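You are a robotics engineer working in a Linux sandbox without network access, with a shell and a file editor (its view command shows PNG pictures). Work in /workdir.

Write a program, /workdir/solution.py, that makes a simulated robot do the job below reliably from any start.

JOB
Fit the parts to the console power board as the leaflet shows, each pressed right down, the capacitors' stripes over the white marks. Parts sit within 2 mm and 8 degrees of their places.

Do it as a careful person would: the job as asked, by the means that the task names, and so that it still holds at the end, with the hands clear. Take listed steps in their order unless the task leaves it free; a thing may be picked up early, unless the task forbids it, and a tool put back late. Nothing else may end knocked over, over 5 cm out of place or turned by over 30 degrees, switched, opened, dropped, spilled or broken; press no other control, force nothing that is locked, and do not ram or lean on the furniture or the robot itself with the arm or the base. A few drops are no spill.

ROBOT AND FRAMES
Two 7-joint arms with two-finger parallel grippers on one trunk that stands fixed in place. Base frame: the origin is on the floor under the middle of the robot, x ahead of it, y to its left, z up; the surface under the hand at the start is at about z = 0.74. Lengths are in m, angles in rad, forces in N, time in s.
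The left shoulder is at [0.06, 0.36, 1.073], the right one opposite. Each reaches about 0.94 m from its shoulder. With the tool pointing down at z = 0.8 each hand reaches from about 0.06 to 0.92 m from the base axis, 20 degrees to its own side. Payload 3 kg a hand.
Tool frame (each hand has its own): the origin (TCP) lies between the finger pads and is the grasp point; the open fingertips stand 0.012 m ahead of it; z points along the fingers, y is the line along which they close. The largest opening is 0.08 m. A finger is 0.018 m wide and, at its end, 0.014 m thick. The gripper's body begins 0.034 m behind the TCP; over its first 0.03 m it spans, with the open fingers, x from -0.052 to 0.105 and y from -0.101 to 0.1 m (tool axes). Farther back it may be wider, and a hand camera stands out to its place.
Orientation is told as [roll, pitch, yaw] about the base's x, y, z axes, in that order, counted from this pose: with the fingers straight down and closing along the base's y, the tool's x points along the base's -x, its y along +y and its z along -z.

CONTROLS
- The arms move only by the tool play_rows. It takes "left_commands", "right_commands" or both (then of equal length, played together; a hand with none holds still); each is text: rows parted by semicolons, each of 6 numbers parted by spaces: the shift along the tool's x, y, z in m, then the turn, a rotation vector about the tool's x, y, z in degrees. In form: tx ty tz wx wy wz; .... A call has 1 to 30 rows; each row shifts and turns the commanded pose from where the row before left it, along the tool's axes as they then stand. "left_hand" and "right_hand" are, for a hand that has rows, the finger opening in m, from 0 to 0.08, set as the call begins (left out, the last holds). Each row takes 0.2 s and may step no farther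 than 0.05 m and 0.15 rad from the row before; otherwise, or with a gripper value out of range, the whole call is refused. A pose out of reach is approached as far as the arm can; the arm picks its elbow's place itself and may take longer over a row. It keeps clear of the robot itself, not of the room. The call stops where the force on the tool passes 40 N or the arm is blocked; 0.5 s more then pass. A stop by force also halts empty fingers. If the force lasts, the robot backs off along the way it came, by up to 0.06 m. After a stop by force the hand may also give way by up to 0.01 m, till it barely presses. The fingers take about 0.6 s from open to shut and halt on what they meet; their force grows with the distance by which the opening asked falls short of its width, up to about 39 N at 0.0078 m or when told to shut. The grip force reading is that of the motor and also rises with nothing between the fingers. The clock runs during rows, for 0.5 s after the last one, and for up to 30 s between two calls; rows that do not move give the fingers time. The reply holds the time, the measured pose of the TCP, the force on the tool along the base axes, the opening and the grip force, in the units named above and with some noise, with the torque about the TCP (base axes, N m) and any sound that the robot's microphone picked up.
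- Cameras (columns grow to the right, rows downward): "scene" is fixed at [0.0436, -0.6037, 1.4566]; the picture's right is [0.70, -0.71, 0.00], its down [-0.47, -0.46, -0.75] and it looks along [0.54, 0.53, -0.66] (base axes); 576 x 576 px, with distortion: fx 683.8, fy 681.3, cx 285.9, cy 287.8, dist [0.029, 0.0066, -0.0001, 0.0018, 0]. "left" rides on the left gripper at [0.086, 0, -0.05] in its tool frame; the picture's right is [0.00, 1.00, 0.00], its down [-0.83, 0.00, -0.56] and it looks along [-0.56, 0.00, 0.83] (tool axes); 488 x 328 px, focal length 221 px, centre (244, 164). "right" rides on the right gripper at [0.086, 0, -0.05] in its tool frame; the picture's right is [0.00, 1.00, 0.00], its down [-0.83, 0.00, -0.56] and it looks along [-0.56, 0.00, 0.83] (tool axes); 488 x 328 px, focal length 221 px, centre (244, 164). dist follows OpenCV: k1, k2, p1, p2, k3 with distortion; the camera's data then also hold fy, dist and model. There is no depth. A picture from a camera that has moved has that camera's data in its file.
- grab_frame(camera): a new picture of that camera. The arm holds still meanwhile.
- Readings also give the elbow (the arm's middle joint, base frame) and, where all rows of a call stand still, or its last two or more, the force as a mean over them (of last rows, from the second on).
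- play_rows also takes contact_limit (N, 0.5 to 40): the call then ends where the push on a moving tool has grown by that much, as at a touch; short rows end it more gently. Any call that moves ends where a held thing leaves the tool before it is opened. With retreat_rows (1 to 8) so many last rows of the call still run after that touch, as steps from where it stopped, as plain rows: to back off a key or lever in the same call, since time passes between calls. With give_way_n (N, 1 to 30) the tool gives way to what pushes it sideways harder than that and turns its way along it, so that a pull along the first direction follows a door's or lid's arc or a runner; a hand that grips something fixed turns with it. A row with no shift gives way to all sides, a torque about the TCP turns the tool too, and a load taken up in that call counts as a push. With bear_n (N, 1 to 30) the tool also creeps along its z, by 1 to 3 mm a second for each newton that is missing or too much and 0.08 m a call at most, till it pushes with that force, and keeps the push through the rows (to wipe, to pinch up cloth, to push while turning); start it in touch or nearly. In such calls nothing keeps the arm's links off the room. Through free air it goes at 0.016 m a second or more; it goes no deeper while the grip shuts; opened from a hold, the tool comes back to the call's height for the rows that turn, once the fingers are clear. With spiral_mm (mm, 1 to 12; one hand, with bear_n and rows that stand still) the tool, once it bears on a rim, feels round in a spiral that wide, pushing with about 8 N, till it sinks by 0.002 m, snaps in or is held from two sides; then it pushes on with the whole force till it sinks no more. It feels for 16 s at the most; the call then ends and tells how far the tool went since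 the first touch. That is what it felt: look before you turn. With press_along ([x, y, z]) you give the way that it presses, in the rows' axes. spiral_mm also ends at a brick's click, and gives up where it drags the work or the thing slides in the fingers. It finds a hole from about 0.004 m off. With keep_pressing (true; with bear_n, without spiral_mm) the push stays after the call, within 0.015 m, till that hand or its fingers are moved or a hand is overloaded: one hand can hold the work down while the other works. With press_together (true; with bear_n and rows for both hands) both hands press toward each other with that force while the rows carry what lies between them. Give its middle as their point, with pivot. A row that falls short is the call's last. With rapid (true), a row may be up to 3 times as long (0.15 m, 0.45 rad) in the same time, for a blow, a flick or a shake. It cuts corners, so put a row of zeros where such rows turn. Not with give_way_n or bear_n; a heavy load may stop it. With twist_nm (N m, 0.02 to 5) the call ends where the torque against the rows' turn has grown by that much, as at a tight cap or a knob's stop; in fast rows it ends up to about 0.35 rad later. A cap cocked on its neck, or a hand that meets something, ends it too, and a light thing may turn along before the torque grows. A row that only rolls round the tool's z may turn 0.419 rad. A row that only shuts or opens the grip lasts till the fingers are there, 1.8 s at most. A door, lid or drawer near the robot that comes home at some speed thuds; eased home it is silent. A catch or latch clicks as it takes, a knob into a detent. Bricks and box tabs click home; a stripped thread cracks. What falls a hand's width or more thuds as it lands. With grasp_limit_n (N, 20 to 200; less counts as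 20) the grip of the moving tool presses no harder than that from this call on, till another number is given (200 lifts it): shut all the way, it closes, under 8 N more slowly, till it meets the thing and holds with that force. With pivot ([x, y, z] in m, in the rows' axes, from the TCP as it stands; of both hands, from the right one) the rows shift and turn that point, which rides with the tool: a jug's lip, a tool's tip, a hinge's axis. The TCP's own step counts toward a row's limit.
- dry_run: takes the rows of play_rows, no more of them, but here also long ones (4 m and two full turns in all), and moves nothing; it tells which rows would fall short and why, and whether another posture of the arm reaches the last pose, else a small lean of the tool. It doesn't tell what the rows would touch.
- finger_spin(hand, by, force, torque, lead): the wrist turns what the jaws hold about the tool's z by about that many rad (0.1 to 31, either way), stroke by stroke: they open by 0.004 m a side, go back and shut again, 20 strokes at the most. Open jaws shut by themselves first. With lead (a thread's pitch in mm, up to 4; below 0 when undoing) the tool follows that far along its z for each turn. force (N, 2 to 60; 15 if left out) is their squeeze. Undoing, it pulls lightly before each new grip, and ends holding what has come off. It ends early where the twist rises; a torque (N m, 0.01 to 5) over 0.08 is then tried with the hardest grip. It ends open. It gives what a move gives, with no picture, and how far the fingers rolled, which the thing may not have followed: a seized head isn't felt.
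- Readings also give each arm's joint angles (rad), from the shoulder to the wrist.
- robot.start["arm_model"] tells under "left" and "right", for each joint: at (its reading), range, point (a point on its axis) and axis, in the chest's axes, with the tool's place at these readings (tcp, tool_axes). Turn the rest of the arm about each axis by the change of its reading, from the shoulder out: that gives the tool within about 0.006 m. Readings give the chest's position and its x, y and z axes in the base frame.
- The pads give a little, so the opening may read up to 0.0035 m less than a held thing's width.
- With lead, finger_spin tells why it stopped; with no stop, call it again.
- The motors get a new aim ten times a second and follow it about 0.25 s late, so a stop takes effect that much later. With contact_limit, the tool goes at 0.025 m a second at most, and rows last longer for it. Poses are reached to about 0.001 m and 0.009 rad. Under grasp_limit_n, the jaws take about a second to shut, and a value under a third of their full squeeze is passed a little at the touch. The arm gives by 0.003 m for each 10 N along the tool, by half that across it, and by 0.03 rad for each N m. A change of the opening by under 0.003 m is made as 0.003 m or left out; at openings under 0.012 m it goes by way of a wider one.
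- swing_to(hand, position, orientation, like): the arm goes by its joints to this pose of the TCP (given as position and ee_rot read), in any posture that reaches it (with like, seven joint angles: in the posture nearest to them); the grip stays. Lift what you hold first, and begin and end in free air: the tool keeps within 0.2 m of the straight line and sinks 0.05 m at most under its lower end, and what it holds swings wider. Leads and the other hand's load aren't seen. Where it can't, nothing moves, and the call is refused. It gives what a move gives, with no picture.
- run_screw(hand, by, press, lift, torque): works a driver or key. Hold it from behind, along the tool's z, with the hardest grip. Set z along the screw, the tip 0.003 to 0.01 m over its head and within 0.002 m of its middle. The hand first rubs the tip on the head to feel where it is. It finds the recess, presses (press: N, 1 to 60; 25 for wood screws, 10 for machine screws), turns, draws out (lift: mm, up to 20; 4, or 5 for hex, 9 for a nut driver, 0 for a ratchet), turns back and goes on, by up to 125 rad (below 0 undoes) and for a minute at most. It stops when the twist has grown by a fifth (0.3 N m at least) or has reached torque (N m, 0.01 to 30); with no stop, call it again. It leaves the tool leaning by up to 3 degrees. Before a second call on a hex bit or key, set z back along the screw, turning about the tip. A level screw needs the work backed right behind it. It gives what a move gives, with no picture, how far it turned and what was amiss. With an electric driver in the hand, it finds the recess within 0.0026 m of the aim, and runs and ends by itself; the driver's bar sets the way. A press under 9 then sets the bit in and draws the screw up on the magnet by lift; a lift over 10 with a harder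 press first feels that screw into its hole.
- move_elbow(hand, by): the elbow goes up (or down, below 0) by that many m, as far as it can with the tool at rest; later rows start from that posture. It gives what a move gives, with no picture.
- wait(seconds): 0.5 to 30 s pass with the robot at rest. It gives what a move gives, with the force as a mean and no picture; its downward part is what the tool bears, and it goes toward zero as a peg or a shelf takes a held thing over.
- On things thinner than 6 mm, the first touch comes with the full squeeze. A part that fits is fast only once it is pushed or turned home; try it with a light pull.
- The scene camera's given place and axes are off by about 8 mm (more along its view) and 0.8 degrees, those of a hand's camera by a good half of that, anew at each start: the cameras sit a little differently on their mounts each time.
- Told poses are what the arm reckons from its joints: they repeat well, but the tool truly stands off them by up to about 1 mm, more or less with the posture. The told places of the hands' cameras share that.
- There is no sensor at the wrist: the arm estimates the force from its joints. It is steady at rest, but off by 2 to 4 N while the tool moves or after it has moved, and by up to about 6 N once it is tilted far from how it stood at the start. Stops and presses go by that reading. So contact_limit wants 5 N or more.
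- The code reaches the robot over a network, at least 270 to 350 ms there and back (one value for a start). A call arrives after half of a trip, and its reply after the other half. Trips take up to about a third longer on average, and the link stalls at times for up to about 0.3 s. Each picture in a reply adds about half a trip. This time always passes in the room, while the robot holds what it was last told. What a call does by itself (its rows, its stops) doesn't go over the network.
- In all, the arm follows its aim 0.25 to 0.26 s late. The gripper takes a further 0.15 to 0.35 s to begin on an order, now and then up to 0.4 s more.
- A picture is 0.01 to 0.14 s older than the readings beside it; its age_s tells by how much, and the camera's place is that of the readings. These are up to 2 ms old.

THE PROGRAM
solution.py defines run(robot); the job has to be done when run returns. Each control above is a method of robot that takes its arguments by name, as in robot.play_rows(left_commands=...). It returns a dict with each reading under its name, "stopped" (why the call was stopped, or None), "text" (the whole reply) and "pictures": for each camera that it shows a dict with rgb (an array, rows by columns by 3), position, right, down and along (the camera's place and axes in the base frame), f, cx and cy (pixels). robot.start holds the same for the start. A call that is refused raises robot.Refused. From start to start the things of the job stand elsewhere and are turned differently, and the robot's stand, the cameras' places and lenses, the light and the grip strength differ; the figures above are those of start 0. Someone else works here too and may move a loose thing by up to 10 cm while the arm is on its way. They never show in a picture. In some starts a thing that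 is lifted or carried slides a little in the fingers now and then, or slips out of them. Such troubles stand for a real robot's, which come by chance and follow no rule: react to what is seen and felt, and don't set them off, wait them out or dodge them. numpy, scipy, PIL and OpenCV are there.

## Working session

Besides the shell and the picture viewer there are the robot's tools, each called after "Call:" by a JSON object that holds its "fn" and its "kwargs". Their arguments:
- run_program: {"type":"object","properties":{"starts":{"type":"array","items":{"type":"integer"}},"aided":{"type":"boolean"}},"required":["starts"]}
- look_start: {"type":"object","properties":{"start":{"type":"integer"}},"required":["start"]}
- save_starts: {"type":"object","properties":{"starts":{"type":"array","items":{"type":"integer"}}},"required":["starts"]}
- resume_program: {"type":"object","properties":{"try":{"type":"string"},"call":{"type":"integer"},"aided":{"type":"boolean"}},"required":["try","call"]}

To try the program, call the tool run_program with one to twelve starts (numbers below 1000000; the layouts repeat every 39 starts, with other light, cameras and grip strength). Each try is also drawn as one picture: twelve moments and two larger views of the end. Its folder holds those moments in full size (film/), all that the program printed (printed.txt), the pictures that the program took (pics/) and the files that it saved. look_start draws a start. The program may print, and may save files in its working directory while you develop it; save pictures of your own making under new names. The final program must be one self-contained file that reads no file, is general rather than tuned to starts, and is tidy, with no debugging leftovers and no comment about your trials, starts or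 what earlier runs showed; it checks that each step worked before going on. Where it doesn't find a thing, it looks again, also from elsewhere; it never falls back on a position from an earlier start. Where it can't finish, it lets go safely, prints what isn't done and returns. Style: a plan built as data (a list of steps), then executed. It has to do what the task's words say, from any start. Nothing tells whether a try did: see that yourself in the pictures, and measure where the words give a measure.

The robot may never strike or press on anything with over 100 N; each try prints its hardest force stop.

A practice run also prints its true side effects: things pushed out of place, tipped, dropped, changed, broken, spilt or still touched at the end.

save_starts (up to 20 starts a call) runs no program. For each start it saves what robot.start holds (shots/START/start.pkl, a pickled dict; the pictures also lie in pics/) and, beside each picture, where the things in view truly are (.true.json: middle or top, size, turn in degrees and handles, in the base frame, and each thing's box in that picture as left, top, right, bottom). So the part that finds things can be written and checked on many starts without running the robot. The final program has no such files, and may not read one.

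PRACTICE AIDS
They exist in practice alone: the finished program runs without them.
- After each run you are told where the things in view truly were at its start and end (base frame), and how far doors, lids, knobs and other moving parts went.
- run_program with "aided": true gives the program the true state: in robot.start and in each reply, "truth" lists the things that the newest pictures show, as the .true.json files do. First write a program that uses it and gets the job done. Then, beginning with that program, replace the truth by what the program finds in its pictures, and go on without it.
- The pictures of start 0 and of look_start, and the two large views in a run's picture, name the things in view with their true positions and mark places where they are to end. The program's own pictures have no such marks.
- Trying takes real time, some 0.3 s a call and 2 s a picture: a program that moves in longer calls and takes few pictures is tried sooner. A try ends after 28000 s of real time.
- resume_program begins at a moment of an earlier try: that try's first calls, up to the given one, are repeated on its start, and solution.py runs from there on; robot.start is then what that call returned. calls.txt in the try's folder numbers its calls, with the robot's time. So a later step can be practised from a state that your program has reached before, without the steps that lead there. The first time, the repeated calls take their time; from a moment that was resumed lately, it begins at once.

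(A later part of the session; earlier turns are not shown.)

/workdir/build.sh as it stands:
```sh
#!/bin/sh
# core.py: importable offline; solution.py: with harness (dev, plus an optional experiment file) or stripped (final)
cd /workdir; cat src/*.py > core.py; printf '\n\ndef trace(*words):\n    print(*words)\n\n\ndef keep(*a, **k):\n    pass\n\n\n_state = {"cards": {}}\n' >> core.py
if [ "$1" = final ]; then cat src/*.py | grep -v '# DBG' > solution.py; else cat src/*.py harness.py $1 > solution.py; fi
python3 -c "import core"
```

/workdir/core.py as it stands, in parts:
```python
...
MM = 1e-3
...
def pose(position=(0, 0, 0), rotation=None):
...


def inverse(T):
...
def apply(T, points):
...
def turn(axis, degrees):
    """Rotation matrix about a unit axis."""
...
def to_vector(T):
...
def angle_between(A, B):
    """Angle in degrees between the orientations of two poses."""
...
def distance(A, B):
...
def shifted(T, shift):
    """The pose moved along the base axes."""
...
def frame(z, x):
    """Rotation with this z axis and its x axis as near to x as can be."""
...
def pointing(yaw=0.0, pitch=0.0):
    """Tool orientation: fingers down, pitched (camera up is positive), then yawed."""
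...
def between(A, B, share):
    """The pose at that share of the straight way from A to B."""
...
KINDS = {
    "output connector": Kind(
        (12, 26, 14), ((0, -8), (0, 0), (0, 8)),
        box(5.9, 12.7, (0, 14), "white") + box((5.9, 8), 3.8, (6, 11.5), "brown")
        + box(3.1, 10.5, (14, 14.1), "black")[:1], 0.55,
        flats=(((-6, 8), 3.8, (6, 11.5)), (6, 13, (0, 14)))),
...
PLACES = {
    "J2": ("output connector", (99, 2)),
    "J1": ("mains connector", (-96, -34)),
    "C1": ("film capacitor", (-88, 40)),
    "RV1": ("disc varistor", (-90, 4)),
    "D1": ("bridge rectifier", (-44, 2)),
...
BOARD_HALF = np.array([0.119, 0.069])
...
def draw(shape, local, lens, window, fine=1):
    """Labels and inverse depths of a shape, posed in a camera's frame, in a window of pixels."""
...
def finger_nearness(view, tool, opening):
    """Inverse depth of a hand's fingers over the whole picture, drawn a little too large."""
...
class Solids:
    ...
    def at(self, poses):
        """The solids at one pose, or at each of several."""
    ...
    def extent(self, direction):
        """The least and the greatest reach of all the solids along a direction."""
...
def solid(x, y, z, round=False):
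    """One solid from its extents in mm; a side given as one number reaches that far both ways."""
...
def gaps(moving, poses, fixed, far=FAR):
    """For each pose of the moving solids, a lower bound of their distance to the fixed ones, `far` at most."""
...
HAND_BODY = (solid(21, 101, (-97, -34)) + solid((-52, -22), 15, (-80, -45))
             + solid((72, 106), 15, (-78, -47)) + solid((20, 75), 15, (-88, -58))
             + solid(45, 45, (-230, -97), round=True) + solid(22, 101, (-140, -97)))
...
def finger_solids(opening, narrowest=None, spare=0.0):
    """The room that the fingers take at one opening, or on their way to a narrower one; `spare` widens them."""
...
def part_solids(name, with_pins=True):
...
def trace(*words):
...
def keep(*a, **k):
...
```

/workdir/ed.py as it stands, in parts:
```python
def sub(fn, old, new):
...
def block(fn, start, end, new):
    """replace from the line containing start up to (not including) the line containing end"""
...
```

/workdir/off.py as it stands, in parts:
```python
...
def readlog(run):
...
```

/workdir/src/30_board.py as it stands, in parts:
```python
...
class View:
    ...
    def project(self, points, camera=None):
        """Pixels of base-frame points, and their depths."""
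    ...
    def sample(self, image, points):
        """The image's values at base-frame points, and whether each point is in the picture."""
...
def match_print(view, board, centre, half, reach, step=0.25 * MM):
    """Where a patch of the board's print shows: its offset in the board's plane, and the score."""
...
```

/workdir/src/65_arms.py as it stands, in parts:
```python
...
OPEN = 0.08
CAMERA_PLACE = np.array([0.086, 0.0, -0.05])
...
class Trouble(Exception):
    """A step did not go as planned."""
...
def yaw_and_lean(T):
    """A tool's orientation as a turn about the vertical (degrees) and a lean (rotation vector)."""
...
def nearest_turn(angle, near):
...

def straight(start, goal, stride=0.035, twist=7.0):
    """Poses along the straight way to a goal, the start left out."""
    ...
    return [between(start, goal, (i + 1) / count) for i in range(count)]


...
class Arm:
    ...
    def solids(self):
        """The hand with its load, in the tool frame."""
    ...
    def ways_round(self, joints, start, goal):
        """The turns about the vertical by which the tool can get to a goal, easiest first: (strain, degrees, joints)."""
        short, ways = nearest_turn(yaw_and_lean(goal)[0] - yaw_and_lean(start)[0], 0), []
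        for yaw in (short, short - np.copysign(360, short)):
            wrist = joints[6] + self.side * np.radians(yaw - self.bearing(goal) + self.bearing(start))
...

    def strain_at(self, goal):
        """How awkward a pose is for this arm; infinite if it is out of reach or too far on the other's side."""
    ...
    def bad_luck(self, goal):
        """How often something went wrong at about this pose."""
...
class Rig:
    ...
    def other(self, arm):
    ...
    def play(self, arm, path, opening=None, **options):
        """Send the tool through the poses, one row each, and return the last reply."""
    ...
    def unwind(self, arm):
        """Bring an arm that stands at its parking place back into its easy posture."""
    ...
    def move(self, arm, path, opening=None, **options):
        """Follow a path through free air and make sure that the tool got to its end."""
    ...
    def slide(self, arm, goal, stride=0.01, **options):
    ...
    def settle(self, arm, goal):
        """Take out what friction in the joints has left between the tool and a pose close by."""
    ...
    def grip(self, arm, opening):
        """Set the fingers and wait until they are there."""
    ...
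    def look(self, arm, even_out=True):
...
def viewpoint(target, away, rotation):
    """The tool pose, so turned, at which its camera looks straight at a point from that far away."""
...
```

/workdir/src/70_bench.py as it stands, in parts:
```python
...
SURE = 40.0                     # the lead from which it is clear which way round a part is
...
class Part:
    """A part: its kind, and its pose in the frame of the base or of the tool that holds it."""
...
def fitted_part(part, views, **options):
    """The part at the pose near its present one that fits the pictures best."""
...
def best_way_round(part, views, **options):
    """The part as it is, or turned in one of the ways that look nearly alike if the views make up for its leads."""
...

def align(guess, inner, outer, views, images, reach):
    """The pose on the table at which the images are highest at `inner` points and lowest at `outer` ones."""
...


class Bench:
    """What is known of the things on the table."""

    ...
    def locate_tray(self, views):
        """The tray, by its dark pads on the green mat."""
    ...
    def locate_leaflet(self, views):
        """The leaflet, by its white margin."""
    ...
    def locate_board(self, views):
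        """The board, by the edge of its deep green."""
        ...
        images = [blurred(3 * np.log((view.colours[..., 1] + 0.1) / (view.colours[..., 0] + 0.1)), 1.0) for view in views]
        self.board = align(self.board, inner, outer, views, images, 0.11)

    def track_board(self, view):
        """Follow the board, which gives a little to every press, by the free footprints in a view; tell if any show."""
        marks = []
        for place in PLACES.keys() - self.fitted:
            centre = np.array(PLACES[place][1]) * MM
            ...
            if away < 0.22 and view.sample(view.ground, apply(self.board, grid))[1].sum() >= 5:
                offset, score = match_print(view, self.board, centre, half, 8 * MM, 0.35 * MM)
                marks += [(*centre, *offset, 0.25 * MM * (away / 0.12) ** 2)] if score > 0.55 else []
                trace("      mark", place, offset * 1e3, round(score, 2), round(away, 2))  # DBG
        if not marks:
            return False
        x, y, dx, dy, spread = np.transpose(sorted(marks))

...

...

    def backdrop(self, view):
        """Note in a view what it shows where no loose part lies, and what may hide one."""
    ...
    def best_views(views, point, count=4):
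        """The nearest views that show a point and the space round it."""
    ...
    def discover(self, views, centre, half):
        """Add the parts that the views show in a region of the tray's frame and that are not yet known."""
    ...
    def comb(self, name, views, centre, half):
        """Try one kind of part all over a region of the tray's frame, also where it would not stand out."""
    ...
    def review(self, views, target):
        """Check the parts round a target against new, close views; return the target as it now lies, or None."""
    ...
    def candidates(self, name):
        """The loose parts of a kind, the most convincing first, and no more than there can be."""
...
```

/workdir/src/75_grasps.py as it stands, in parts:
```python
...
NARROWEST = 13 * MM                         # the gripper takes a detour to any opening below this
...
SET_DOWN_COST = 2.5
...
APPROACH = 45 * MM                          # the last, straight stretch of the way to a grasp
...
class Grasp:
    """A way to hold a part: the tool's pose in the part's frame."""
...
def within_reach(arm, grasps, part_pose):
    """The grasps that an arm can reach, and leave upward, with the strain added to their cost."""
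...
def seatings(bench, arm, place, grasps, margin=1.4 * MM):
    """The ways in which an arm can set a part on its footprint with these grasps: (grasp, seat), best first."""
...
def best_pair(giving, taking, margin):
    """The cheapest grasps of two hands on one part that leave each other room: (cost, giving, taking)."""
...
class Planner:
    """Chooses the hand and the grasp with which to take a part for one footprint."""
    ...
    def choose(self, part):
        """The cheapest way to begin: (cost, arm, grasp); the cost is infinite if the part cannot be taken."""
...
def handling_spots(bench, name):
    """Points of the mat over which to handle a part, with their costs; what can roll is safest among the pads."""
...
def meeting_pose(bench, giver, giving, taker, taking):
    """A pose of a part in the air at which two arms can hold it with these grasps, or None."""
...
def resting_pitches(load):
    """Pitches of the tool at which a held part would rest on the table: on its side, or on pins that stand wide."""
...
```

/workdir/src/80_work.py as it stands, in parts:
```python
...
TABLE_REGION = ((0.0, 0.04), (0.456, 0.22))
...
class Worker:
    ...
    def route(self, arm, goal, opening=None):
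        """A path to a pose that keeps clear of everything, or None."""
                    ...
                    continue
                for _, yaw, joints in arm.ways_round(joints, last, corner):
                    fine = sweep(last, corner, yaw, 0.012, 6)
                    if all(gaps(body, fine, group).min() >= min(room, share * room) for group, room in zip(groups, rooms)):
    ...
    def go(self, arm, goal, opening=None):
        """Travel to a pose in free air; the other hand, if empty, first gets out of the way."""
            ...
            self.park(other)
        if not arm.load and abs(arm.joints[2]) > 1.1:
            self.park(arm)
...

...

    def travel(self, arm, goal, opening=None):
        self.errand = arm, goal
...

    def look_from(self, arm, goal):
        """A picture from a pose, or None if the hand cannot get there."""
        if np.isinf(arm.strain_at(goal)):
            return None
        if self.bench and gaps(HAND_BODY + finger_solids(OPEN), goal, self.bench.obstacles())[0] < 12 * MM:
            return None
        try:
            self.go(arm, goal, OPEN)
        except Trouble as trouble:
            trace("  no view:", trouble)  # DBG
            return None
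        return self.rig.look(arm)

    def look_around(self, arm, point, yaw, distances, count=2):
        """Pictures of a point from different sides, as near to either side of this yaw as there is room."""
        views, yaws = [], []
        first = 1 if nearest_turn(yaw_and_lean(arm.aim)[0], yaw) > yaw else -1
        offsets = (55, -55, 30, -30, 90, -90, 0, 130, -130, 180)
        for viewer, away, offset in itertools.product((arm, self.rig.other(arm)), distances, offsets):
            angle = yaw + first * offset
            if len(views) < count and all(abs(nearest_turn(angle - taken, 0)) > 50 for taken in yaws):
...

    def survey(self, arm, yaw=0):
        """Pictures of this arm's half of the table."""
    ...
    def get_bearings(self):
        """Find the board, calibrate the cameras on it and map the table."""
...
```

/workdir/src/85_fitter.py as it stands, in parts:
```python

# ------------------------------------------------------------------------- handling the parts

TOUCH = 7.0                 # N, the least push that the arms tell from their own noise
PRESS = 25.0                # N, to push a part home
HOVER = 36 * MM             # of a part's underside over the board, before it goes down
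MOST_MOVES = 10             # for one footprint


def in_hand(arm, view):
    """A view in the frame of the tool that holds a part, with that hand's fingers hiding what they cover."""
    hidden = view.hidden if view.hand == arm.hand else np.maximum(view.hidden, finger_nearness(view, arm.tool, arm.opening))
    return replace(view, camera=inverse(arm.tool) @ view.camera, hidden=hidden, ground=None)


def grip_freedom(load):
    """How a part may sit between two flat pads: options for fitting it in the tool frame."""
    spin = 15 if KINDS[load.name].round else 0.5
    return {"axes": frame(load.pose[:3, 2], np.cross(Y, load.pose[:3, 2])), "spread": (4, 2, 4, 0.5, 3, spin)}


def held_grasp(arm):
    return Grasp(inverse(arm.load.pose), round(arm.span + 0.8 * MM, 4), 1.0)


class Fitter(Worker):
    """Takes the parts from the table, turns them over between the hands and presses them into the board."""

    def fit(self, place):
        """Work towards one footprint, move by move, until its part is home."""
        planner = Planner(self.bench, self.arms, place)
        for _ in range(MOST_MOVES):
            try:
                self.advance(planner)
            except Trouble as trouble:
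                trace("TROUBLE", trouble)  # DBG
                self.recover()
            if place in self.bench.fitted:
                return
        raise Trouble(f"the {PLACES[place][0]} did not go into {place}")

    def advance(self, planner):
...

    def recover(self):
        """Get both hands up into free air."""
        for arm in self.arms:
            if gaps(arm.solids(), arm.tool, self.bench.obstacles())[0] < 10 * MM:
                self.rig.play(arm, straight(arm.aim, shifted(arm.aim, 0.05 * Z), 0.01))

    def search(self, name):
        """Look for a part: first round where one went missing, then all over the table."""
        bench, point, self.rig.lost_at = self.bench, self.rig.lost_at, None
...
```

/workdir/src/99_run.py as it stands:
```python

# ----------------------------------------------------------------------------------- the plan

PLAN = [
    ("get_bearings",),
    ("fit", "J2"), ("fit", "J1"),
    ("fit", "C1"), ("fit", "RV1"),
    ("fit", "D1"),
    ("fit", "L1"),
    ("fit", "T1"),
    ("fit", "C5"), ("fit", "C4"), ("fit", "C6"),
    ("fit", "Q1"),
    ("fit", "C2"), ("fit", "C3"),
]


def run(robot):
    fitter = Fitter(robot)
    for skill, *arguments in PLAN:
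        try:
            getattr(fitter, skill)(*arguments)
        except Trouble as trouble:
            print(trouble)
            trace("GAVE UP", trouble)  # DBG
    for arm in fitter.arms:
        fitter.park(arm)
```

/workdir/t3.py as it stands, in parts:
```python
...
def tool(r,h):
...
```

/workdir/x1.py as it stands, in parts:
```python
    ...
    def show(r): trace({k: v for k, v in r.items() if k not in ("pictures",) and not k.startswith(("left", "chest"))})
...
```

```bash
cd /workdir; python3 - <<'E'
from ed import *
sub('80_work.py','''                for _, yaw, joints in arm.ways_round(joints, last, corner):
''','''                plain = [(0, yaw_change(last, corner), joints)] if share < 1 else []
                for _, yaw, joints in arm.ways_round(joints, last, corner) or plain:
''')
sub('65_arms.py','''        short, ways = nearest_turn(yaw_and_lean(goal)[0] - yaw_and_lean(start)[0], 0), []
''','''        short, ways = yaw_change(start, goal), []
''')
sub('65_arms.py','''def straight(''','''def yaw_change(start, goal):
    return nearest_turn(yaw_and_lean(goal)[0] - yaw_and_lean(start)[0], 0)


def straight(''')
block('80_work.py','        if not arm.load and abs(arm.joints[2])','    def travel(self','''        if abs(arm.joints[2]) > (1.5 if arm.load else 1.1):
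            self.park(arm)
        self.travel(arm, goal, opening)

    def park(self, arm):
        if distance(arm.tool, arm.park) > 0.02:
            self.travel(arm, arm.park, None if arm.load else OPEN)
        self.rig.unwind(arm)

''')
block('80_work.py','    def look_from(self','    def look_around(self','''    def look_from(self, arm, goal):
        """A picture from a pose, or None if the hand cannot get there."""
        if np.isinf(arm.strain_at(goal)):
            return None
        if self.bench and gaps(arm.solids() + finger_solids(OPEN), goal, self.bench.obstacles())[0] < 12 * MM:
            return None
        load = arm.load
        try:
            self.go(arm, goal, None if load else OPEN)
        except Trouble as trouble:
            trace("  no view:", trouble)  # DBG
            if arm.load is not load:
                raise
            self.recover()
            return None
        return self.rig.look(arm)

''')
sub('80_work.py','''        for viewer, away, offset in itertools.product((arm, self.rig.other(arm)), distances, offsets):
''','''        viewers = [arm] if arm.load else [arm, self.rig.other(arm)]
        for viewer, away, offset in itertools.product(viewers, distances, offsets):
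''')
sub('80_work.py','''    def look_from(self, arm, goal):''','''    def recover(self):
        """Get both hands up into free air."""
        for arm in self.arms:
            if self.bench and gaps(arm.solids(), arm.tool, self.bench.obstacles())[0] < 10 * MM:
                with suppress(Trouble):
                    self.rig.play(arm, straight(arm.aim, shifted(arm.aim, 0.05 * Z), 0.01))

    def look_from(self, arm, goal):''')
block('70_bench.py','def align(','class Bench:','''def align(guess, inner, outer, views, images, reach, swing=4.0):
    """The pose on the table at which the images are highest at `inner` points and lowest at `outer` ones."""
    for step, shift, twist, spin in ((6 * MM, reach, 2.0, swing), (2 * MM, 6 * MM, 0.8, 1.6), (0.7 * MM, 1.4 * MM, 0.25, 0.5)):
        shifts, yaws = (np.arange(-round(limit / unit), round(limit / unit) + 1) * unit
                        for limit, unit in ((shift, step), (spin, twist)))
        poses = guess @ np.array([pose((x, y, 0), turn(Z, yaw)) for yaw in yaws for x in shifts for y in shifts])
        scores = np.zeros(len(poses))
        for batch in np.array_split(np.arange(len(poses)), len(yaws)):
            sides = [points @ poses[batch, :3, :3].transpose(0, 2, 1) + poses[batch, None, :3, 3] for points in (inner, outer)]
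            for view, image in zip(views, images):
                (high, seen), (low, also_seen) = (view.sample(image, points) for points in sides)
                scores[batch] += np.sum(np.tanh(high - low) * (seen & also_seen), 1)
        guess = poses[np.argmax(scores)]
    return guess


''')
sub('70_bench.py','''self.board = align(self.board, inner, outer, views, images, 0.11)''','''self.board = align(self.board, inner, outer, views, images, 0.11, 20)''')
sub('70_bench.py','''by the free footprints in a view; tell if any show."""
        marks = []
''','''by the free footprints in a view.

        Returns False if footprints should show there and none does."""
        marks, expected = [], 0
''')
sub('70_bench.py','''                offset, score = match_print(view, self.board, centre, half, 8 * MM, 0.35 * MM)
''','''                offset, score = match_print(view, self.board, centre, half, 8 * MM, 0.35 * MM)
                expected += 1
''')
sub('70_bench.py','''        if not marks:
            return False
''','''        if not marks or len(marks) < expected / 3:
            return not expected
''')
open('src/85_fitter.py','w').write('''

# ------------------------------------------------------------------------- handling the parts

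TOUCH = 7.0                 # N, the least push that the arms tell from their own noise
PRESS = 25.0                # N, to push a part home
GIVE = 0.15 * MM            # by which an arm yields to each newton across its tool
HOVER = 36 * MM             # of a part's underside over the board, before it goes down
SHADE = 0.45                # how much darker than usual a part may show under a hand
MOST_MOVES = 16             # for one footprint
MOST_MISSES = 4             # with one hold on a part


def in_hand(arm, view):
    """A view in the frame of the tool that holds a part, with that hand's fingers hiding what they cover."""
    hidden = view.hidden if view.hand == arm.hand else np.maximum(view.hidden, finger_nearness(view, arm.tool, arm.opening))
    return replace(view, camera=inverse(arm.tool) @ view.camera, hidden=hidden, ground=None, dim=SHADE)


def grip_freedom(load):
    """How a part may sit between two flat pads: options for fitting it in the tool frame."""
    spin = 15 if KINDS[load.name].round else 0.5
    return {"axes": frame(load.pose[:3, 2], np.cross(Y, load.pose[:3, 2])), "spread": (4, 2, 4, 0.5, 3, spin)}


def refitted_in_hand(load, views, tilts):
    """A held part as the views show it, which may have swung between the pads by about one of these angles."""
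    def swung(angle):
        return replace(load, pose=pose(rotation=turn(Y, angle)) @ load.pose)

    options = [fitted_part(swung(angle), views, **grip_freedom(swung(angle))) for angle in tilts]
    return max(options, key=lambda part: part.gain - 0.5 * angle_between(part.pose, load.pose))


def held_grasp(arm):
    return Grasp(inverse(arm.load.pose), round(arm.span + 0.8 * MM, 4), 1.0)


class Fitter(Worker):
    """Takes the parts from the table, turns them over between the hands and presses them into the board."""

    def __init__(self, robot):
        super().__init__(robot)
        self.detours = 0            # how often a part was laid down again on the way to the present footprint
        self.surveys = 0

    def fit(self, place):
        """Work towards one footprint, move by move, until its part is home."""
        self.detours = 0
        for arm in self.arms:
            arm.mishaps = []
        for _ in range(MOST_MOVES):
            try:
                self.advance(Planner(self.bench, self.arms, place, SET_DOWN_COST * (1 + self.detours)))
            except Trouble as trouble:
                trace("TROUBLE", trouble)  # DBG
                self.errand[0].mishaps.append(self.errand[1])
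                for arm in self.arms:
                    arm.misses += 1
                self.recover()
            if place in self.bench.fitted:
                return
        raise Trouble(f"the {PLACES[place][0]} did not go into {place}")

    def advance(self, planner):
        """Make the move that the state of the hands calls for."""
        arm = next((arm for arm in self.arms if arm.load), None)
        if arm is None:
            parts = self.bench.candidates(planner.name)
            if self.rig.missing:
                return self.search_round()
            return self.fetch(planner, parts) if parts else self.search_table(planner.name)
        if arm.load.name == planner.name and arm.misses < MOST_MISSES:
            if seatings(self.bench, arm, planner.place, [held_grasp(arm)], 0.3 * MM):
                return self.insert(arm, planner.place)
            taker = self.rig.other(arm)
            cost, giving, taking = best_pair([held_grasp(arm)], planner.finals[taker.hand], 1.8 * MM)
            meeting = meeting_pose(self.bench, arm, giving, taker, taking) if cost < planner.detour + 1.5 else None
            if meeting is not None:
                return self.hand_over(arm, meeting, taking, planner.finals[taker.hand])
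        return self.set_down(arm, planner)

    def nearest_arm(self, point):
        return self.rig.arms["left" if point[1] > 0 else "right"]

    def search_round(self):
        """Look for a part round the point at which it went missing."""
        bench, (name, point), self.rig.missing = self.bench, self.rig.missing, None
        point, known = np.r_[point[:2], bench.tray[2, 3]], len(bench.candidates(name))
        trace("search round", name, point * 1e3)  # DBG
        views = self.look_around(self.nearest_arm(point), point, 0, (0.22, 0.28), 3)
        keep("search", views, bench=bench, name=name, point=point)  # DBG
        centre = apply(inverse(bench.tray), point)[:2]
        bench.discover(views, centre, (0.16, 0.16))
        if len(bench.candidates(name)) <= known:
            bench.comb(name, views, centre, (0.085, 0.085))

    def search_table(self, name):
        """Map the whole table anew, each time from other sides, and comb it for a part that does not show."""
        bench, self.surveys = self.bench, self.surveys + 1
        trace("search table", name)  # DBG
        views = [view for arm in self.arms for view in self.survey(arm, (0, 40, -40)[self.surveys % 3])]
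        bench.locate_leaflet(views)
        bench.locate_tray(views)
        views = [bench.backdrop(view) for view in views]
        views += self.look_around(self.nearest_arm(bench.board[:3, 3]), bench.board[:3, 3], 90 * (self.surveys % 2), (0.22, 0.28))
        keep("survey", views, bench=bench, name=name)  # DBG
        bench.loose = []
        bench.discover(views, *TABLE_REGION)
        for region in ((apply(inverse(bench.tray), bench.board[:3, 3])[:2], BOARD_HALF + 15 * MM), TABLE_REGION):
            if not bench.candidates(name):
                bench.comb(name, views, *region)

    def fetch(self, planner, parts):
        """Have a close look at the handiest of these parts, then pick it up or make room for that."""
        (_, arm, grasp), part = min(((planner.choose(part), part) for part in parts), key=lambda option: option[0][0])
        point = part.middle
        yaw = yaw_and_lean(part.pose @ grasp.pose)[0] if grasp else 0
        views = self.look_around(arm or self.nearest_arm(point), point, yaw, (0.135, 0.18, 0.24))
        keep("review", views, before=part, bench=self.bench)  # DBG
        known = len(self.bench.candidates(planner.name))
        part = self.bench.review(views, part)
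        if part is None:
            if len(self.bench.candidates(planner.name)) < known:
                self.rig.missing = planner.name, point
            raise Trouble("the part is not where it was")
        cost, arm, grasp = planner.choose(part)
        trace("fetch", planner.place, round(cost, 1), arm and arm.hand, grasp and (grasp.pose[:3, 3] * 1e3, grasp.pose[:3, 2], round(grasp.hold, 2), grasp.opening))  # DBG
        if cost > planner.detour + 3.5:
            effort, *way = planner.push(part)
            trace("  push would cost", round(effort, 1))  # DBG
            if effort < cost:
                return self.push(part, *way)
        if grasp is None:
            raise Trouble(f"the {part.name} cannot be got at")
        return self.pick(arm, part, grasp)

    def pick(self, arm, part, grasp):
        rig, bench = self.rig, self.bench
        self.go(arm, part.pose @ grasp.pose @ pose(-APPROACH * Z), grasp.opening)
        view = replace(bench.backdrop(rig.look(arm)), dim=SHADE)
        if not part.planted and bench.best_views([view], part.middle):
            fresh = fitted_part(part, [view], spread=(3, 3, 0.3, 0.5, 0.5, 5), stages=(2, 1, 1, 0, 0))
            keep("hover", [view], before=part, after=fresh)  # DBG
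            trace("  hover", (fresh.middle - part.middle) * 1e3, round(angle_between(fresh.pose, part.pose), 1), round(fresh.gain), round(fresh.share, 2))  # DBG
            if fresh.share > 0.4 * part.share and np.linalg.norm(fresh.middle - part.middle) < 4 * MM:
                part.pose = fresh.pose
            elif not arm.bad_luck(arm.tool):
                raise Trouble("the part has moved")
        try:
            self.close_in(arm, part.pose @ grasp.pose)
            slack = arm.force
            self.take_hold(arm, part, grasp)
            if part.planted:
                self.draw_out(arm, slack)
        except Trouble:
            self.let_go(arm, grasp.opening)
            raise
        bench.loose.remove(part)
        rig.slide(arm, shifted(arm.aim, 0.055 * Z))

    def draw_out(self, arm, slack):
        """Ease a part's pins out of a pad: yield to any side load since the force was `slack`, then feel for a drag."""
        load = np.clip((arm.force - slack) * (1, 1, 0), -20, 20)
        self.rig.play(arm, [shifted(arm.aim, GIVE * load), shifted(arm.aim, GIVE * load + 5 * MM * Z)])
        trace("  draw out", load, arm.force - slack)  # DBG
        if arm.force[2] - slack[2] < -10:
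            raise Trouble("the part is stuck in its pad")

    def close_in(self, arm, goal):
        """Bring open fingers round a part, feeling for anything in their way."""
        self.rig.slide(arm, goal @ pose(-24 * MM * Z))
        self.rig.settle(arm, goal @ pose(-24 * MM * Z))
        reply = self.rig.play(arm, straight(arm.aim, goal, 0.005), contact_limit=TOUCH)
        trace("  close in", to_vector(inverse(goal) @ arm.tool)[:3] * 1e3)  # DBG
        if not reply["stopped"]:
            self.rig.settle(arm, goal)
        if distance(arm.tool, goal) > 2.5 * MM:
            raise Trouble("the fingers met something on their way")

    def take_hold(self, arm, part, grasp):
        """Shut the fingers and make sure that the part is between them."""
        self.rig.grip(arm, 0.0)
        trace("  grip", round(arm.opening * 1e3, 1), "of", grasp.width * 1e3)  # DBG
        if not 0.6 * grasp.width - 1 * MM < arm.opening < grasp.width + 3 * MM:
            raise Trouble("the fingers did not meet the part")
        x, _, z = (inverse(arm.tool) @ part.pose @ grasp.pose)[:3, 3]
        arm.load = replace(part, pose=pose((x, 0, z)) @ inverse(grasp.pose), planted=False)
        arm.span, arm.misses = arm.opening, 0

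    def let_go(self, arm, opening):
        """Open the fingers this far and draw them back."""
        arm.load = None
        self.rig.grip(arm, opening)
        self.rig.slide(arm, arm.aim @ pose(-APPROACH * Z))

    def measure(self, arm, before, views):
        """Bring what was known of a held part up to date from views in its holder's frame."""
        part = refitted_in_hand(before, views, (0, 20, -20))
        arm.load = best_way_round(part, views, **grip_freedom(part))
        part = arm.load  # DBG
        trace("  measure", to_vector(part.pose @ inverse(before.pose))[3:] * 57.3, (part.middle - before.middle) * 1e3, round(part.gain), round(part.share, 2))  # DBG
        keep("measure", views, before=before, after=part, tool=arm.tool, opening=arm.opening, hand=arm.hand)  # DBG

    def hand_over(self, giver, meeting, taking, choices):
        """Pass a part to the other hand, which takes it from its top."""
        rig, taker = self.rig, self.rig.other(giver)
        trace("meet", apply(inverse(self.bench.tray), (meeting @ taking.pose)[:3, 3]) * 1e3)  # DBG
        self.go(giver, meeting @ inverse(giver.load.pose))
        ready = meeting @ taking.pose @ pose(-APPROACH * Z)
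        asides = [ready @ pose((0, side * 0.045, -0.01)) for side in (1, -1)]
        room = gaps(HAND_BODY + finger_solids(OPEN), asides, giver.solids().at(giver.tool) + self.bench.obstacles(), 0.06)
        views = []
        for stop in (asides[np.argmax(room)], ready):
            self.travel(taker, stop, taking.opening)
            views.append(in_hand(giver, rig.look(taker, False)))
        self.measure(giver, giver.load, views)
        part_pose = giver.tool @ giver.load.pose
        choices = [grasp for grasp in choices if angle_between(part_pose @ grasp.pose, taker.aim) < 50]
        _, _, taking = best_pair([held_grasp(giver)], within_reach(taker, choices, part_pose), 1.2 * MM)
        if taking is None:
            raise Trouble("the part sits otherwise in the fingers than was planned")
        goal = part_pose @ taking.pose
        trace("hand over", taking.pose[:3, 3] * 1e3, taking.pose[:3, 1], round(taking.hold, 2))  # DBG
        self.travel(taker, goal @ pose(-APPROACH * Z), taking.opening)
        try:
            self.close_in(taker, goal)
            self.take_hold(taker, replace(giver.load, pose=part_pose), taking)
        except Trouble:
            self.let_go(taker, taking.opening)
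            raise
        self.let_go(giver, max(giver.span + 8 * MM, NARROWEST))

    def inspect(self, arm):
        """Show a held part to the other hand's camera from two sides, and from more while it is in doubt."""
        viewer, side, before = self.rig.other(arm), arm.side, arm.load
        height = KINDS[before.name].size[2] * MM
        rotation, sight = turn(X, 52 * side) @ pointing(-75 * side), turn(X, 40 * side) @ -Z
        turns = [turn(X, -50 * side) @ pointing(yaw * side) for yaw in (-40, 40, 140, 95, -90)]
        for spot, _ in handling_spots(self.bench, before.name):
            point = spot + 0.12 * Z
            post = pose(point - (0.105 + 0.7 * height) * sight - rotation @ CAMERA_PLACE, rotation)
            stances = [pose(point - R @ apply(before.pose, 0.3 * height * Z), R) for R in turns]
            stances = [T for T in stances if arm.strain_at(T) < 0.8 and gaps(arm.solids(), T, self.bench.obstacles())[0] > 8 * MM]
            if len(stances) > 2 and viewer.strain_at(post) < 0.8 and gaps(viewer.solids(), post, self.bench.obstacles())[0] > 8 * MM:
                break
        else:
            raise Trouble("there is no room to look at the part")
        trace("inspect", apply(inverse(self.bench.tray), point) * 1e3, len(stances))  # DBG
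        self.go(arm, stances[0])
        self.travel(viewer, post, OPEN)
        views = [in_hand(arm, self.rig.look(viewer, False))]
        for stance in stances[1:]:
            if (path := self.route(arm, stance)) is not None:
                self.rig.move(arm, path)
                views.append(in_hand(arm, self.rig.look(viewer, False)))
                self.measure(arm, before, views)
                if min(arm.load.end_lead, arm.load.spin_lead) >= SURE and arm.load.credible:
                    return

    def has_slid(self, arm, view):
        """Whether the holder's own picture shows the part elsewhere in the fingers than it is thought to be."""
        own, load = in_hand(arm, view), arm.load
        part = refitted_in_hand(load, [own], (0,))
        before, after = (own.project(apply(T, KINDS[load.name].shape.corners))[0] for T in (load.pose, part.pose))
        shift = np.linalg.norm(np.mean(after - before, 0))
        keep("slide", [own], before=load, after=part, tool=arm.tool)  # DBG
        trace("  slide", round(shift, 1), (part.middle - load.middle) * 1e3, to_vector(part.pose @ inverse(load.pose))[3:] * 57.3, round(part.share, 2))  # DBG
        return shift > 5.5 or angle_between(part.pose, load.pose) > 7 or not part.credible

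    def insert(self, arm, place):
        """Set the held part on its footprint and press it home."""
        rig, bench = self.rig, self.bench
        checked = arm.misses > 0 or arm.load.spin_lead < SURE
        if checked:
            self.inspect(arm)
        ways = seatings(bench, arm, place, [held_grasp(arm)], 0.3 * MM)
        if not ways:
            raise Trouble("the part sits otherwise in the fingers than was planned")
        grasp, seat = ways[0]
        seat, hover = inverse(bench.board) @ seat, shifted(seat @ grasp.pose, HOVER * Z)
        self.go(arm, hover)
        view = rig.look(arm, False)
        if self.has_slid(arm, view) and not checked:
            raise Trouble("the part has slid in the fingers")
        if not self.track_board(arm, view):
            self.find_board_again(arm)
            self.go(arm, shifted(bench.board @ seat @ grasp.pose, HOVER * Z))
        if not self.press_home(arm, bench.board @ seat @ grasp.pose):
            rig.slide(arm, shifted(arm.aim, HOVER * Z))
            raise Trouble("the pins did not find their holes")
        bench.fitted.append(place)
        self.let_go(arm, grasp.opening)
        view = rig.look(arm)
        self.track_board(arm, view)
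        keep("seated", [view], before=Part(PLACES[place][0], bench.board @ seat), bench=bench)  # DBG
        trace("FITTED", place)  # DBG

    def press_home(self, arm, goal):
        """Lower the held part until the tool is at its goal, feeling for the holes; tell whether it snapped in."""
        rig = self.rig
        rig.slide(arm, shifted(goal, 26 * MM * Z))
        rig.settle(arm, shifted(goal, 26 * MM * Z))
        if not rig.play(arm, straight(arm.aim, shifted(goal, 9 * MM * Z), 0.005), contact_limit=TOUCH)["stopped"]:
            rig.settle(arm, shifted(goal, 8.5 * MM * Z))
        trace("  above", (arm.tool[:3, 3] - goal[:3, 3]) * 1e3)  # DBG
        if arm.tool[2, 3] - goal[2, 3] > 14 * MM:
            return False
        reply = rig.play(arm, [arm.aim] * 3, bear_n=PRESS, spiral_mm=4, press_along=list(-arm.aim[2, :3]))
        trace("  pressed", (arm.tool[:3, 3] - goal[:3, 3]) * 1e3, arm.force)  # DBG
        if "snap" not in reply["text"] and arm.tool[2, 3] - goal[2, 3] < 5 * MM:
            reply = rig.play(arm, [arm.aim] * 15, bear_n=PRESS + 5, press_along=list(-arm.aim[2, :3]))
            trace("  pressed again", (arm.tool[:3, 3] - goal[:3, 3]) * 1e3, arm.force)  # DBG
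        return "snap" in reply["text"]

    def track_board(self, arm, view):
        """Follow the board in a view that the held part may partly block; False if it is not where it was."""
        view = self.bench.backdrop(view)
        if arm.load:
            local = inverse(view.camera) @ arm.tool @ arm.load.pose
            held = draw(KINDS[arm.load.name].shape, local, view.lens, (0, 0, *view.hidden.shape[::-1]))[1]
            view.hidden = np.maximum(view.hidden, held)
        keep("footprint", [view], bench=self.bench)  # DBG
        return self.bench.track_board(view)

    def find_board_again(self, arm):
        """Look at the board from higher up, and follow it if it has been moved."""
        bench, before = self.bench, self.bench.board
        views = [self.look_from(arm, viewpoint(before[:3, 3], 0.22, pointing(yaw, 10))) for yaw in (30, -30)]
        views = [view for view in views if view]
        if views:
            bench.locate_board(views)
            trace("board again", to_vector(inverse(before) @ bench.board) * 1e3)  # DBG
            keep("board", views, bench=bench, old=before)  # DBG
            if distance(before, bench.board) < 3 * MM and angle_between(before, bench.board) < 1.5:
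                bench.board = before

    def set_down(self, arm, planner):
        """Lay the held part on a free patch of the mat, turned so that it is easy to take again."""
        bench, load = self.bench, arm.load
        body, obstacles, middle = part_solids(load.name), bench.obstacles(), KINDS[load.name].middle
        spots = [(u, v) for v in (-0.1, -0.075, -0.03, 0.02) for u in np.arange(-0.29, 0.3, 0.029)]
        spots = [apply(bench.tray, (*spot, 0)) for spot in sorted(spots, key=lambda spot: -spot[1] + 0.3 * abs(spot[0]))]
        spots = [spot for spot in spots if gaps(solid(34, 34, (1, 60), round=True), pose(spot), obstacles)[0] > 0]
        options = []
        for spot, pitch, yaw in itertools.product(spots[:10:2], resting_pitches(load), (0, 90, -90, 45, -45, 180)):
            lying = pose(rotation=pointing(yaw, pitch)) @ load.pose
            for limit in (50, 40, 30, 20):
                held = pose(rotation=pointing(yaw, np.clip(pitch, -limit, limit)))
                goal, rest = (shifted(T, spot - (*apply(posed, middle)[:2], body.at(posed).extent(Z)[0]))
                              for T, posed in ((held, held @ load.pose), (lying, lying)))
                hand = HAND_BODY + finger_solids(min(arm.span + 16 * MM, OPEN), arm.span)
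                if gaps(hand, shifted(goal, 2 * MM * Z), obstacles)[0] > 0 and gaps(HAND_BODY, goal, obstacles)[0] > 5 * MM:
                    cost = 0.05 * max(0.0, abs(pitch) - limit) + arm.strain_at(goal) + 2 * arm.bad_luck(goal)
                    options += [(cost, goal, Part(load.name, rest, share=1.0))] if np.isfinite(cost) else []
                    break
        if not options:
            raise Trouble("there is no free place to lay the part")
        options = sorted(options, key=lambda option: option[0])[:8]
        if planner and load.name == planner.name:
            options.sort(key=lambda option: option[0] + planner.choose(option[2])[0])
        cost, goal, part = options[0]
        trace("set down", round(cost, 1), apply(inverse(bench.tray), part.middle) * 1e3, yaw_and_lean(goal))  # DBG
        self.go(arm, shifted(goal, 0.04 * Z))
        self.rig.slide(arm, shifted(goal, 0.012 * Z))
        self.rig.play(arm, straight(arm.aim, goal, 0.004) + [goal], contact_limit=TOUCH)
        bench.loose.append(part)
        self.detours += 1
        self.let_go(arm, min(arm.span + 16 * MM, OPEN))

    def push(self, part, arm, start, opening, shift):
        """Shove a part that the fingers cannot get round to a freer place."""
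        trace("push", arm.hand, shift * 1e3, yaw_and_lean(start), opening)  # DBG
        self.go(arm, start @ pose(-APPROACH * Z), opening)
        try:
            self.close_in(arm, start)
            goal = shifted(start, shift * (1 + 4 * MM / np.linalg.norm(shift)))
            self.rig.play(arm, straight(arm.aim, goal, 0.004), contact_limit=TOUCH + 3)
            part.pose = shifted(part.pose, shift + arm.tool[:3, 3] - goal[:3, 3])
            self.rig.slide(arm, between(arm.aim, start, 0.1))
        finally:
            self.rig.slide(arm, arm.aim @ pose(-APPROACH * Z))

    def stand_clear(self):
        """Lay down whatever a hand still holds, and take both hands away."""
        for arm in self.arms:
            for _ in range(3):
                with suppress(Trouble):
                    if arm.load:
                        self.set_down(arm, None)
                self.recover()
        for arm in sorted(self.arms, key=lambda arm: -arm.tool[2, 3]):
            self.park(arm)
''')
open('src/99_run.py','w').write('''

# ----------------------------------------------------------------------------------- the plan

PLAN = [
    ("fit", "J2"), ("fit", "J1"),
    ("fit", "C1"), ("fit", "RV1"),
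    ("fit", "D1"),
    ("fit", "L1"),
    ("fit", "T1"),
    ("fit", "C5"), ("fit", "C4"), ("fit", "C6"),
    ("fit", "Q1"),
    ("fit", "C2"), ("fit", "C3"),
    ("stand_clear",),
]


def run(robot):
    fitter = Fitter(robot)
    try:
        fitter.get_bearings()
    except Trouble as trouble:
        print(f"Nothing is fitted: {trouble}.")
        return
    for skill, *arguments in PLAN:
        try:
            getattr(fitter, skill)(*arguments)
        except Trouble as trouble:
            print(f"Not done: {trouble}.")
            trace("GAVE UP", trouble)  # DBG
''')
E
./build.sh; cat t33.py; cat rp.py | head -30
```

```text
# calibration on the logs: sightings, board vs truth, finger fits in later views
from off import *
cv2.setNumThreads(1)
class Done(BaseException): pass
def calib_run(run):
    V=views_of(run)[:21]; log=readlog(run)
    tb=[x for n,a,r in log[:80] for x in r.get('truth',[]) if x['name']=='console power board']
    W=Worker(Replay(run,False))
    for v in V: v.camera=v.tool@W.rig.arms[v.hand].eye; v.hidden=finger_nearness(v,v.tool,v.opening)
    board,sc=search_board(V[0],0.765); s=sight_board(V[0],board); W.bench=Bench(pose((*s[2][:2,3],0.765),frame(Z,s[2][:3,0])))
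    close=V[1:6]+V[11:16]; wide=V[6:11]+V[16:21]
    out=[]
    def tr(*a):
        if a[0]=='board': out.append(a); raise Done()
    old=core.trace; core.trace=tr
    try: W.take_stock(close,wide)
    except Done: pass
    core.trace=old
    return W,out[0],tb,V
if __name__=='__main__':
  for run in sys.argv[1:]:
    W,o,tb,V=calib_run(run)
    print(run,'n',o[3],'err',(o[1]-np.r_[np.array(tb[0]['centre'][:2])*1e3,766]).round(1) if tb else o[1],o[2],[m[1].round(1) for m in o[4]],end=' ')
    pickle.dump({h:(a.eye,a.offset) for h,a in W.rig.arms.items()},open(f'runs/{run}/cal.pkl','wb'))
    for hand in HANDS:
        d=[]
        for v in [v for v in V if v.hand==hand][:10]:
            if v.colours is None: continue
            bare=replace(v,hidden=np.zeros_like(v.hidden))
            T,_=fit_shape(finger_shape(v.opening),v.tool,[bare],(3,3,3,.01,.01,.01),stages=(2,2,1,1,0,0))
            d.append((inverse(v.tool)@T)[:3,3]*1e3)
        print(hand[0],np.median(d,0).round(1),np.std(d,0).round(1),end=' ')
    print()
from off import *
cv2.setNumThreads(1)
def replay(run,until=None,quiet=True):
    """run the plan on a log until the first Trouble after call `until` or divergence"""
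    rp=Replay(run,True); F=Fitter(rp)
    class Stop(BaseException): pass
    def tr(*a):
        if not quiet or rp.i>=(until or 0): print(rp.i,*a)
        if until and rp.i>=until and a[0]=='TROUBLE': raise Stop()
    core.trace=tr
    try:
        for skill,*args in PLAN: getattr(F,skill)(*args)
    except (Stop,KeyboardInterrupt) as e: print('stop',rp.i,e)
    return F
```

```bash
cd /workdir; cat t26.py; cat bd.py | head -40; cat t21.py | head -50; python3 - <<'E'
from off import *
log=readlog('014_start2')
print({k:(v if k not in('pictures','truth','text') else '...') for k,v in log[40][2].items()}, log[40][0])
print([ (n,r.get('text')) for n,a,r in log if n=='dry_run'][:1], [list(r.keys()) for n,a,r in log if n=='grab_frame'][:1])
print(log[0][2]['pictures']['left'].keys(), log[0][2]['truth'][:2])
E
```

```text
# push planning for hard cans, from the truth
from sv import *
W=Worker(Replay('008_start0',False))
for s in map(int,sys.argv[1:]):
    T=truth(s); g=lambda n:[t for t in T if t['name']==n]
    c=g('console power board')[0]['centre']; B=Bench(pose((c[0],c[1],0.766),turn(Z,-90)))
    lf=g('leaflet')[0]['centre']; B.leaflet=pose((lf[0]-0.0965,lf[1],0.74),turn(Z,-90)); B.leaflet_found=True
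    B.fitted=['J2','J1','C1','RV1','D1','L1','T1']
    for name,place in (('small capacitor','C4'),):
        P=Planner(B,W.arms,place)
        for t in g(name):
            if t['tilt']<30: continue
            for sg in (1,-1):
                a=np.radians(t['yaw']+90*sg); ax=np.array([np.cos(a),np.sin(a),0])
                p=Part(name,pose(np.array(t['centre'])-ax*(KINDS[name].size[2]-7)/2*MM,frame(ax,Z))); B.loose=[p]
                c=P.choose(p)[0]
                if c>6:
                    t0=time.time(); r=P.push(p)
                    print(s,(apply(inverse(B.tray),t['centre'])*1e3).round(),round(c,1),'push',round(r[0],1),r[1] and (r[1].hand,r[4]*1e3,r[3],yaw_and_lean(r[2])[0].round(),np.degrees(yaw_and_lean(r[2])[1])),round(time.time()-t0),flush=True)
import cv2, numpy as np, pickle
from scipy.spatial.transform import Rotation as Rot
R0=np.diag([-1.,1,-1])
def proj(p,X):
    d=X-p['position']; z=d@p['along']
    return np.stack([p['cx']+p['f']*(d@p['right'])/z,p['cy']+p['f']*(d@p['down'])/z],-1)
def rect(p,c,z,res=0.00025,hx=0.075,hy=0.125):
    xs=np.arange(hx,-hx,-res); ys=np.arange(hy,-hy,-res)
    X=np.stack(np.broadcast_arrays(c[0]+xs[:,None],c[1]+ys[None,:],z),-1)
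    uv=proj(p,X).astype(np.float32)
    return cv2.remap(p['rgb'],uv[...,0],uv[...,1],cv2.INTER_CUBIC)
if __name__=='__main__':
    L=pickle.load(open('runs/005_start1/log.pkl','rb'))
    V=[(c,r) for t,c,r in L if t=='board']
    for c,r in V[:3]:
        p=r['pictures'][c]; rd=r['read']
        R=Rot.from_euler('xyz',rd[c+'_ee_rot']).as_matrix()@R0
        print(R.T@(p['position']-rd[c+'_position']), R.T@p['along'], R.T@p['right'], p['position'],p['along'])
    im=rect(V[1][1]['pictures']['left'],(0.565,0.01),0.764,res=0.000125*1.25)
    cv2.imwrite('v/a.png',im[:,:,::-1]); print(im.shape)
from sv import *
ims=[]
for s in map(int,sys.argv[1:]):
    T=truth(s); c=[t for t in T if t['name']=='console power board'][0]['centre']; B=Bench(pose((c[0],c[1],0.766),turn(Z,-90)))
    sc=0.85; im=np.full((int(340*sc),int(700*sc),3),255,np.uint8)
    def px(p): p=np.asarray(p,float); return np.round(np.c_[(p[:,0]+350)*sc,(160-p[:,1])*sc]).astype(np.int32)
    def rect(c,h,a=0): return np.array(c)+(np.array([[-1,-1],[1,-1],[1,1],[-1,1]])*h)@turn(Z,a)[:2,:2].T
    cv2.polylines(im,[px(rect((0,0),(330,150)))],1,(0,150,0)); cv2.fillPoly(im,[px(rect((0,40),(119,69)))],(120,200,120))
    for m,sz in PADS: cv2.fillPoly(im,[px(rect(m,np.array(sz)/2))],(90,90,90))
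    for t in T:
        if t['name'] not in KINDS: continue
        m=apply(inverse(B.tray),t['centre'])[:2]*1e3; sz=np.array(t['size'])*500
        col=(0,0,255) if t['name']=='small capacitor' else (255,0,0) if t['name']=='large capacitor' else (0,140,200)
        if t['name'].endswith('capacitor') and t['name'][0] in 'sl' and t['tilt']>30: cv2.polylines(im,[px(rect(m,(sz[0],sz[2]),t['yaw']+90))],1,col,1)
        else: cv2.circle(im,tuple(px([m])[0]),int(max(sz[:2])*sc),col)
    cv2.putText(im,str(s),(5,20),0,0.7,(0,0,0)); ims.append(im)
sheet(ims,2)
{'stopped': None, 'text': '...', 'every row is in reach': '', 'truth': '...', 'pictures': '...'} dry_run
[('dry_run', 'every row is in reach')] [['stopped', 'text', 'taken', 'truth', 'pictures']]
dict_keys(['position', 'right', 'down', 'along', 'f', 'cx', 'cy', 'age_s', 'rgb']) [{'name': 'mains connector', 'centre': [0.408, -0.075, 0.757], 'size': [0.018, 0.024, 0.023], 'yaw': 119.0, 'tilt': 90, 'foot_top_z': [0.748, 0.766]}, {'name': 'disc varistor', 'centre': [0.465, 0.13, 0.763], 'size': [0.018, 0.006, 0.027], 'yaw': -90.0, 'tilt': 0, 'foot_top_z': [0.75, 0.777]}]
```

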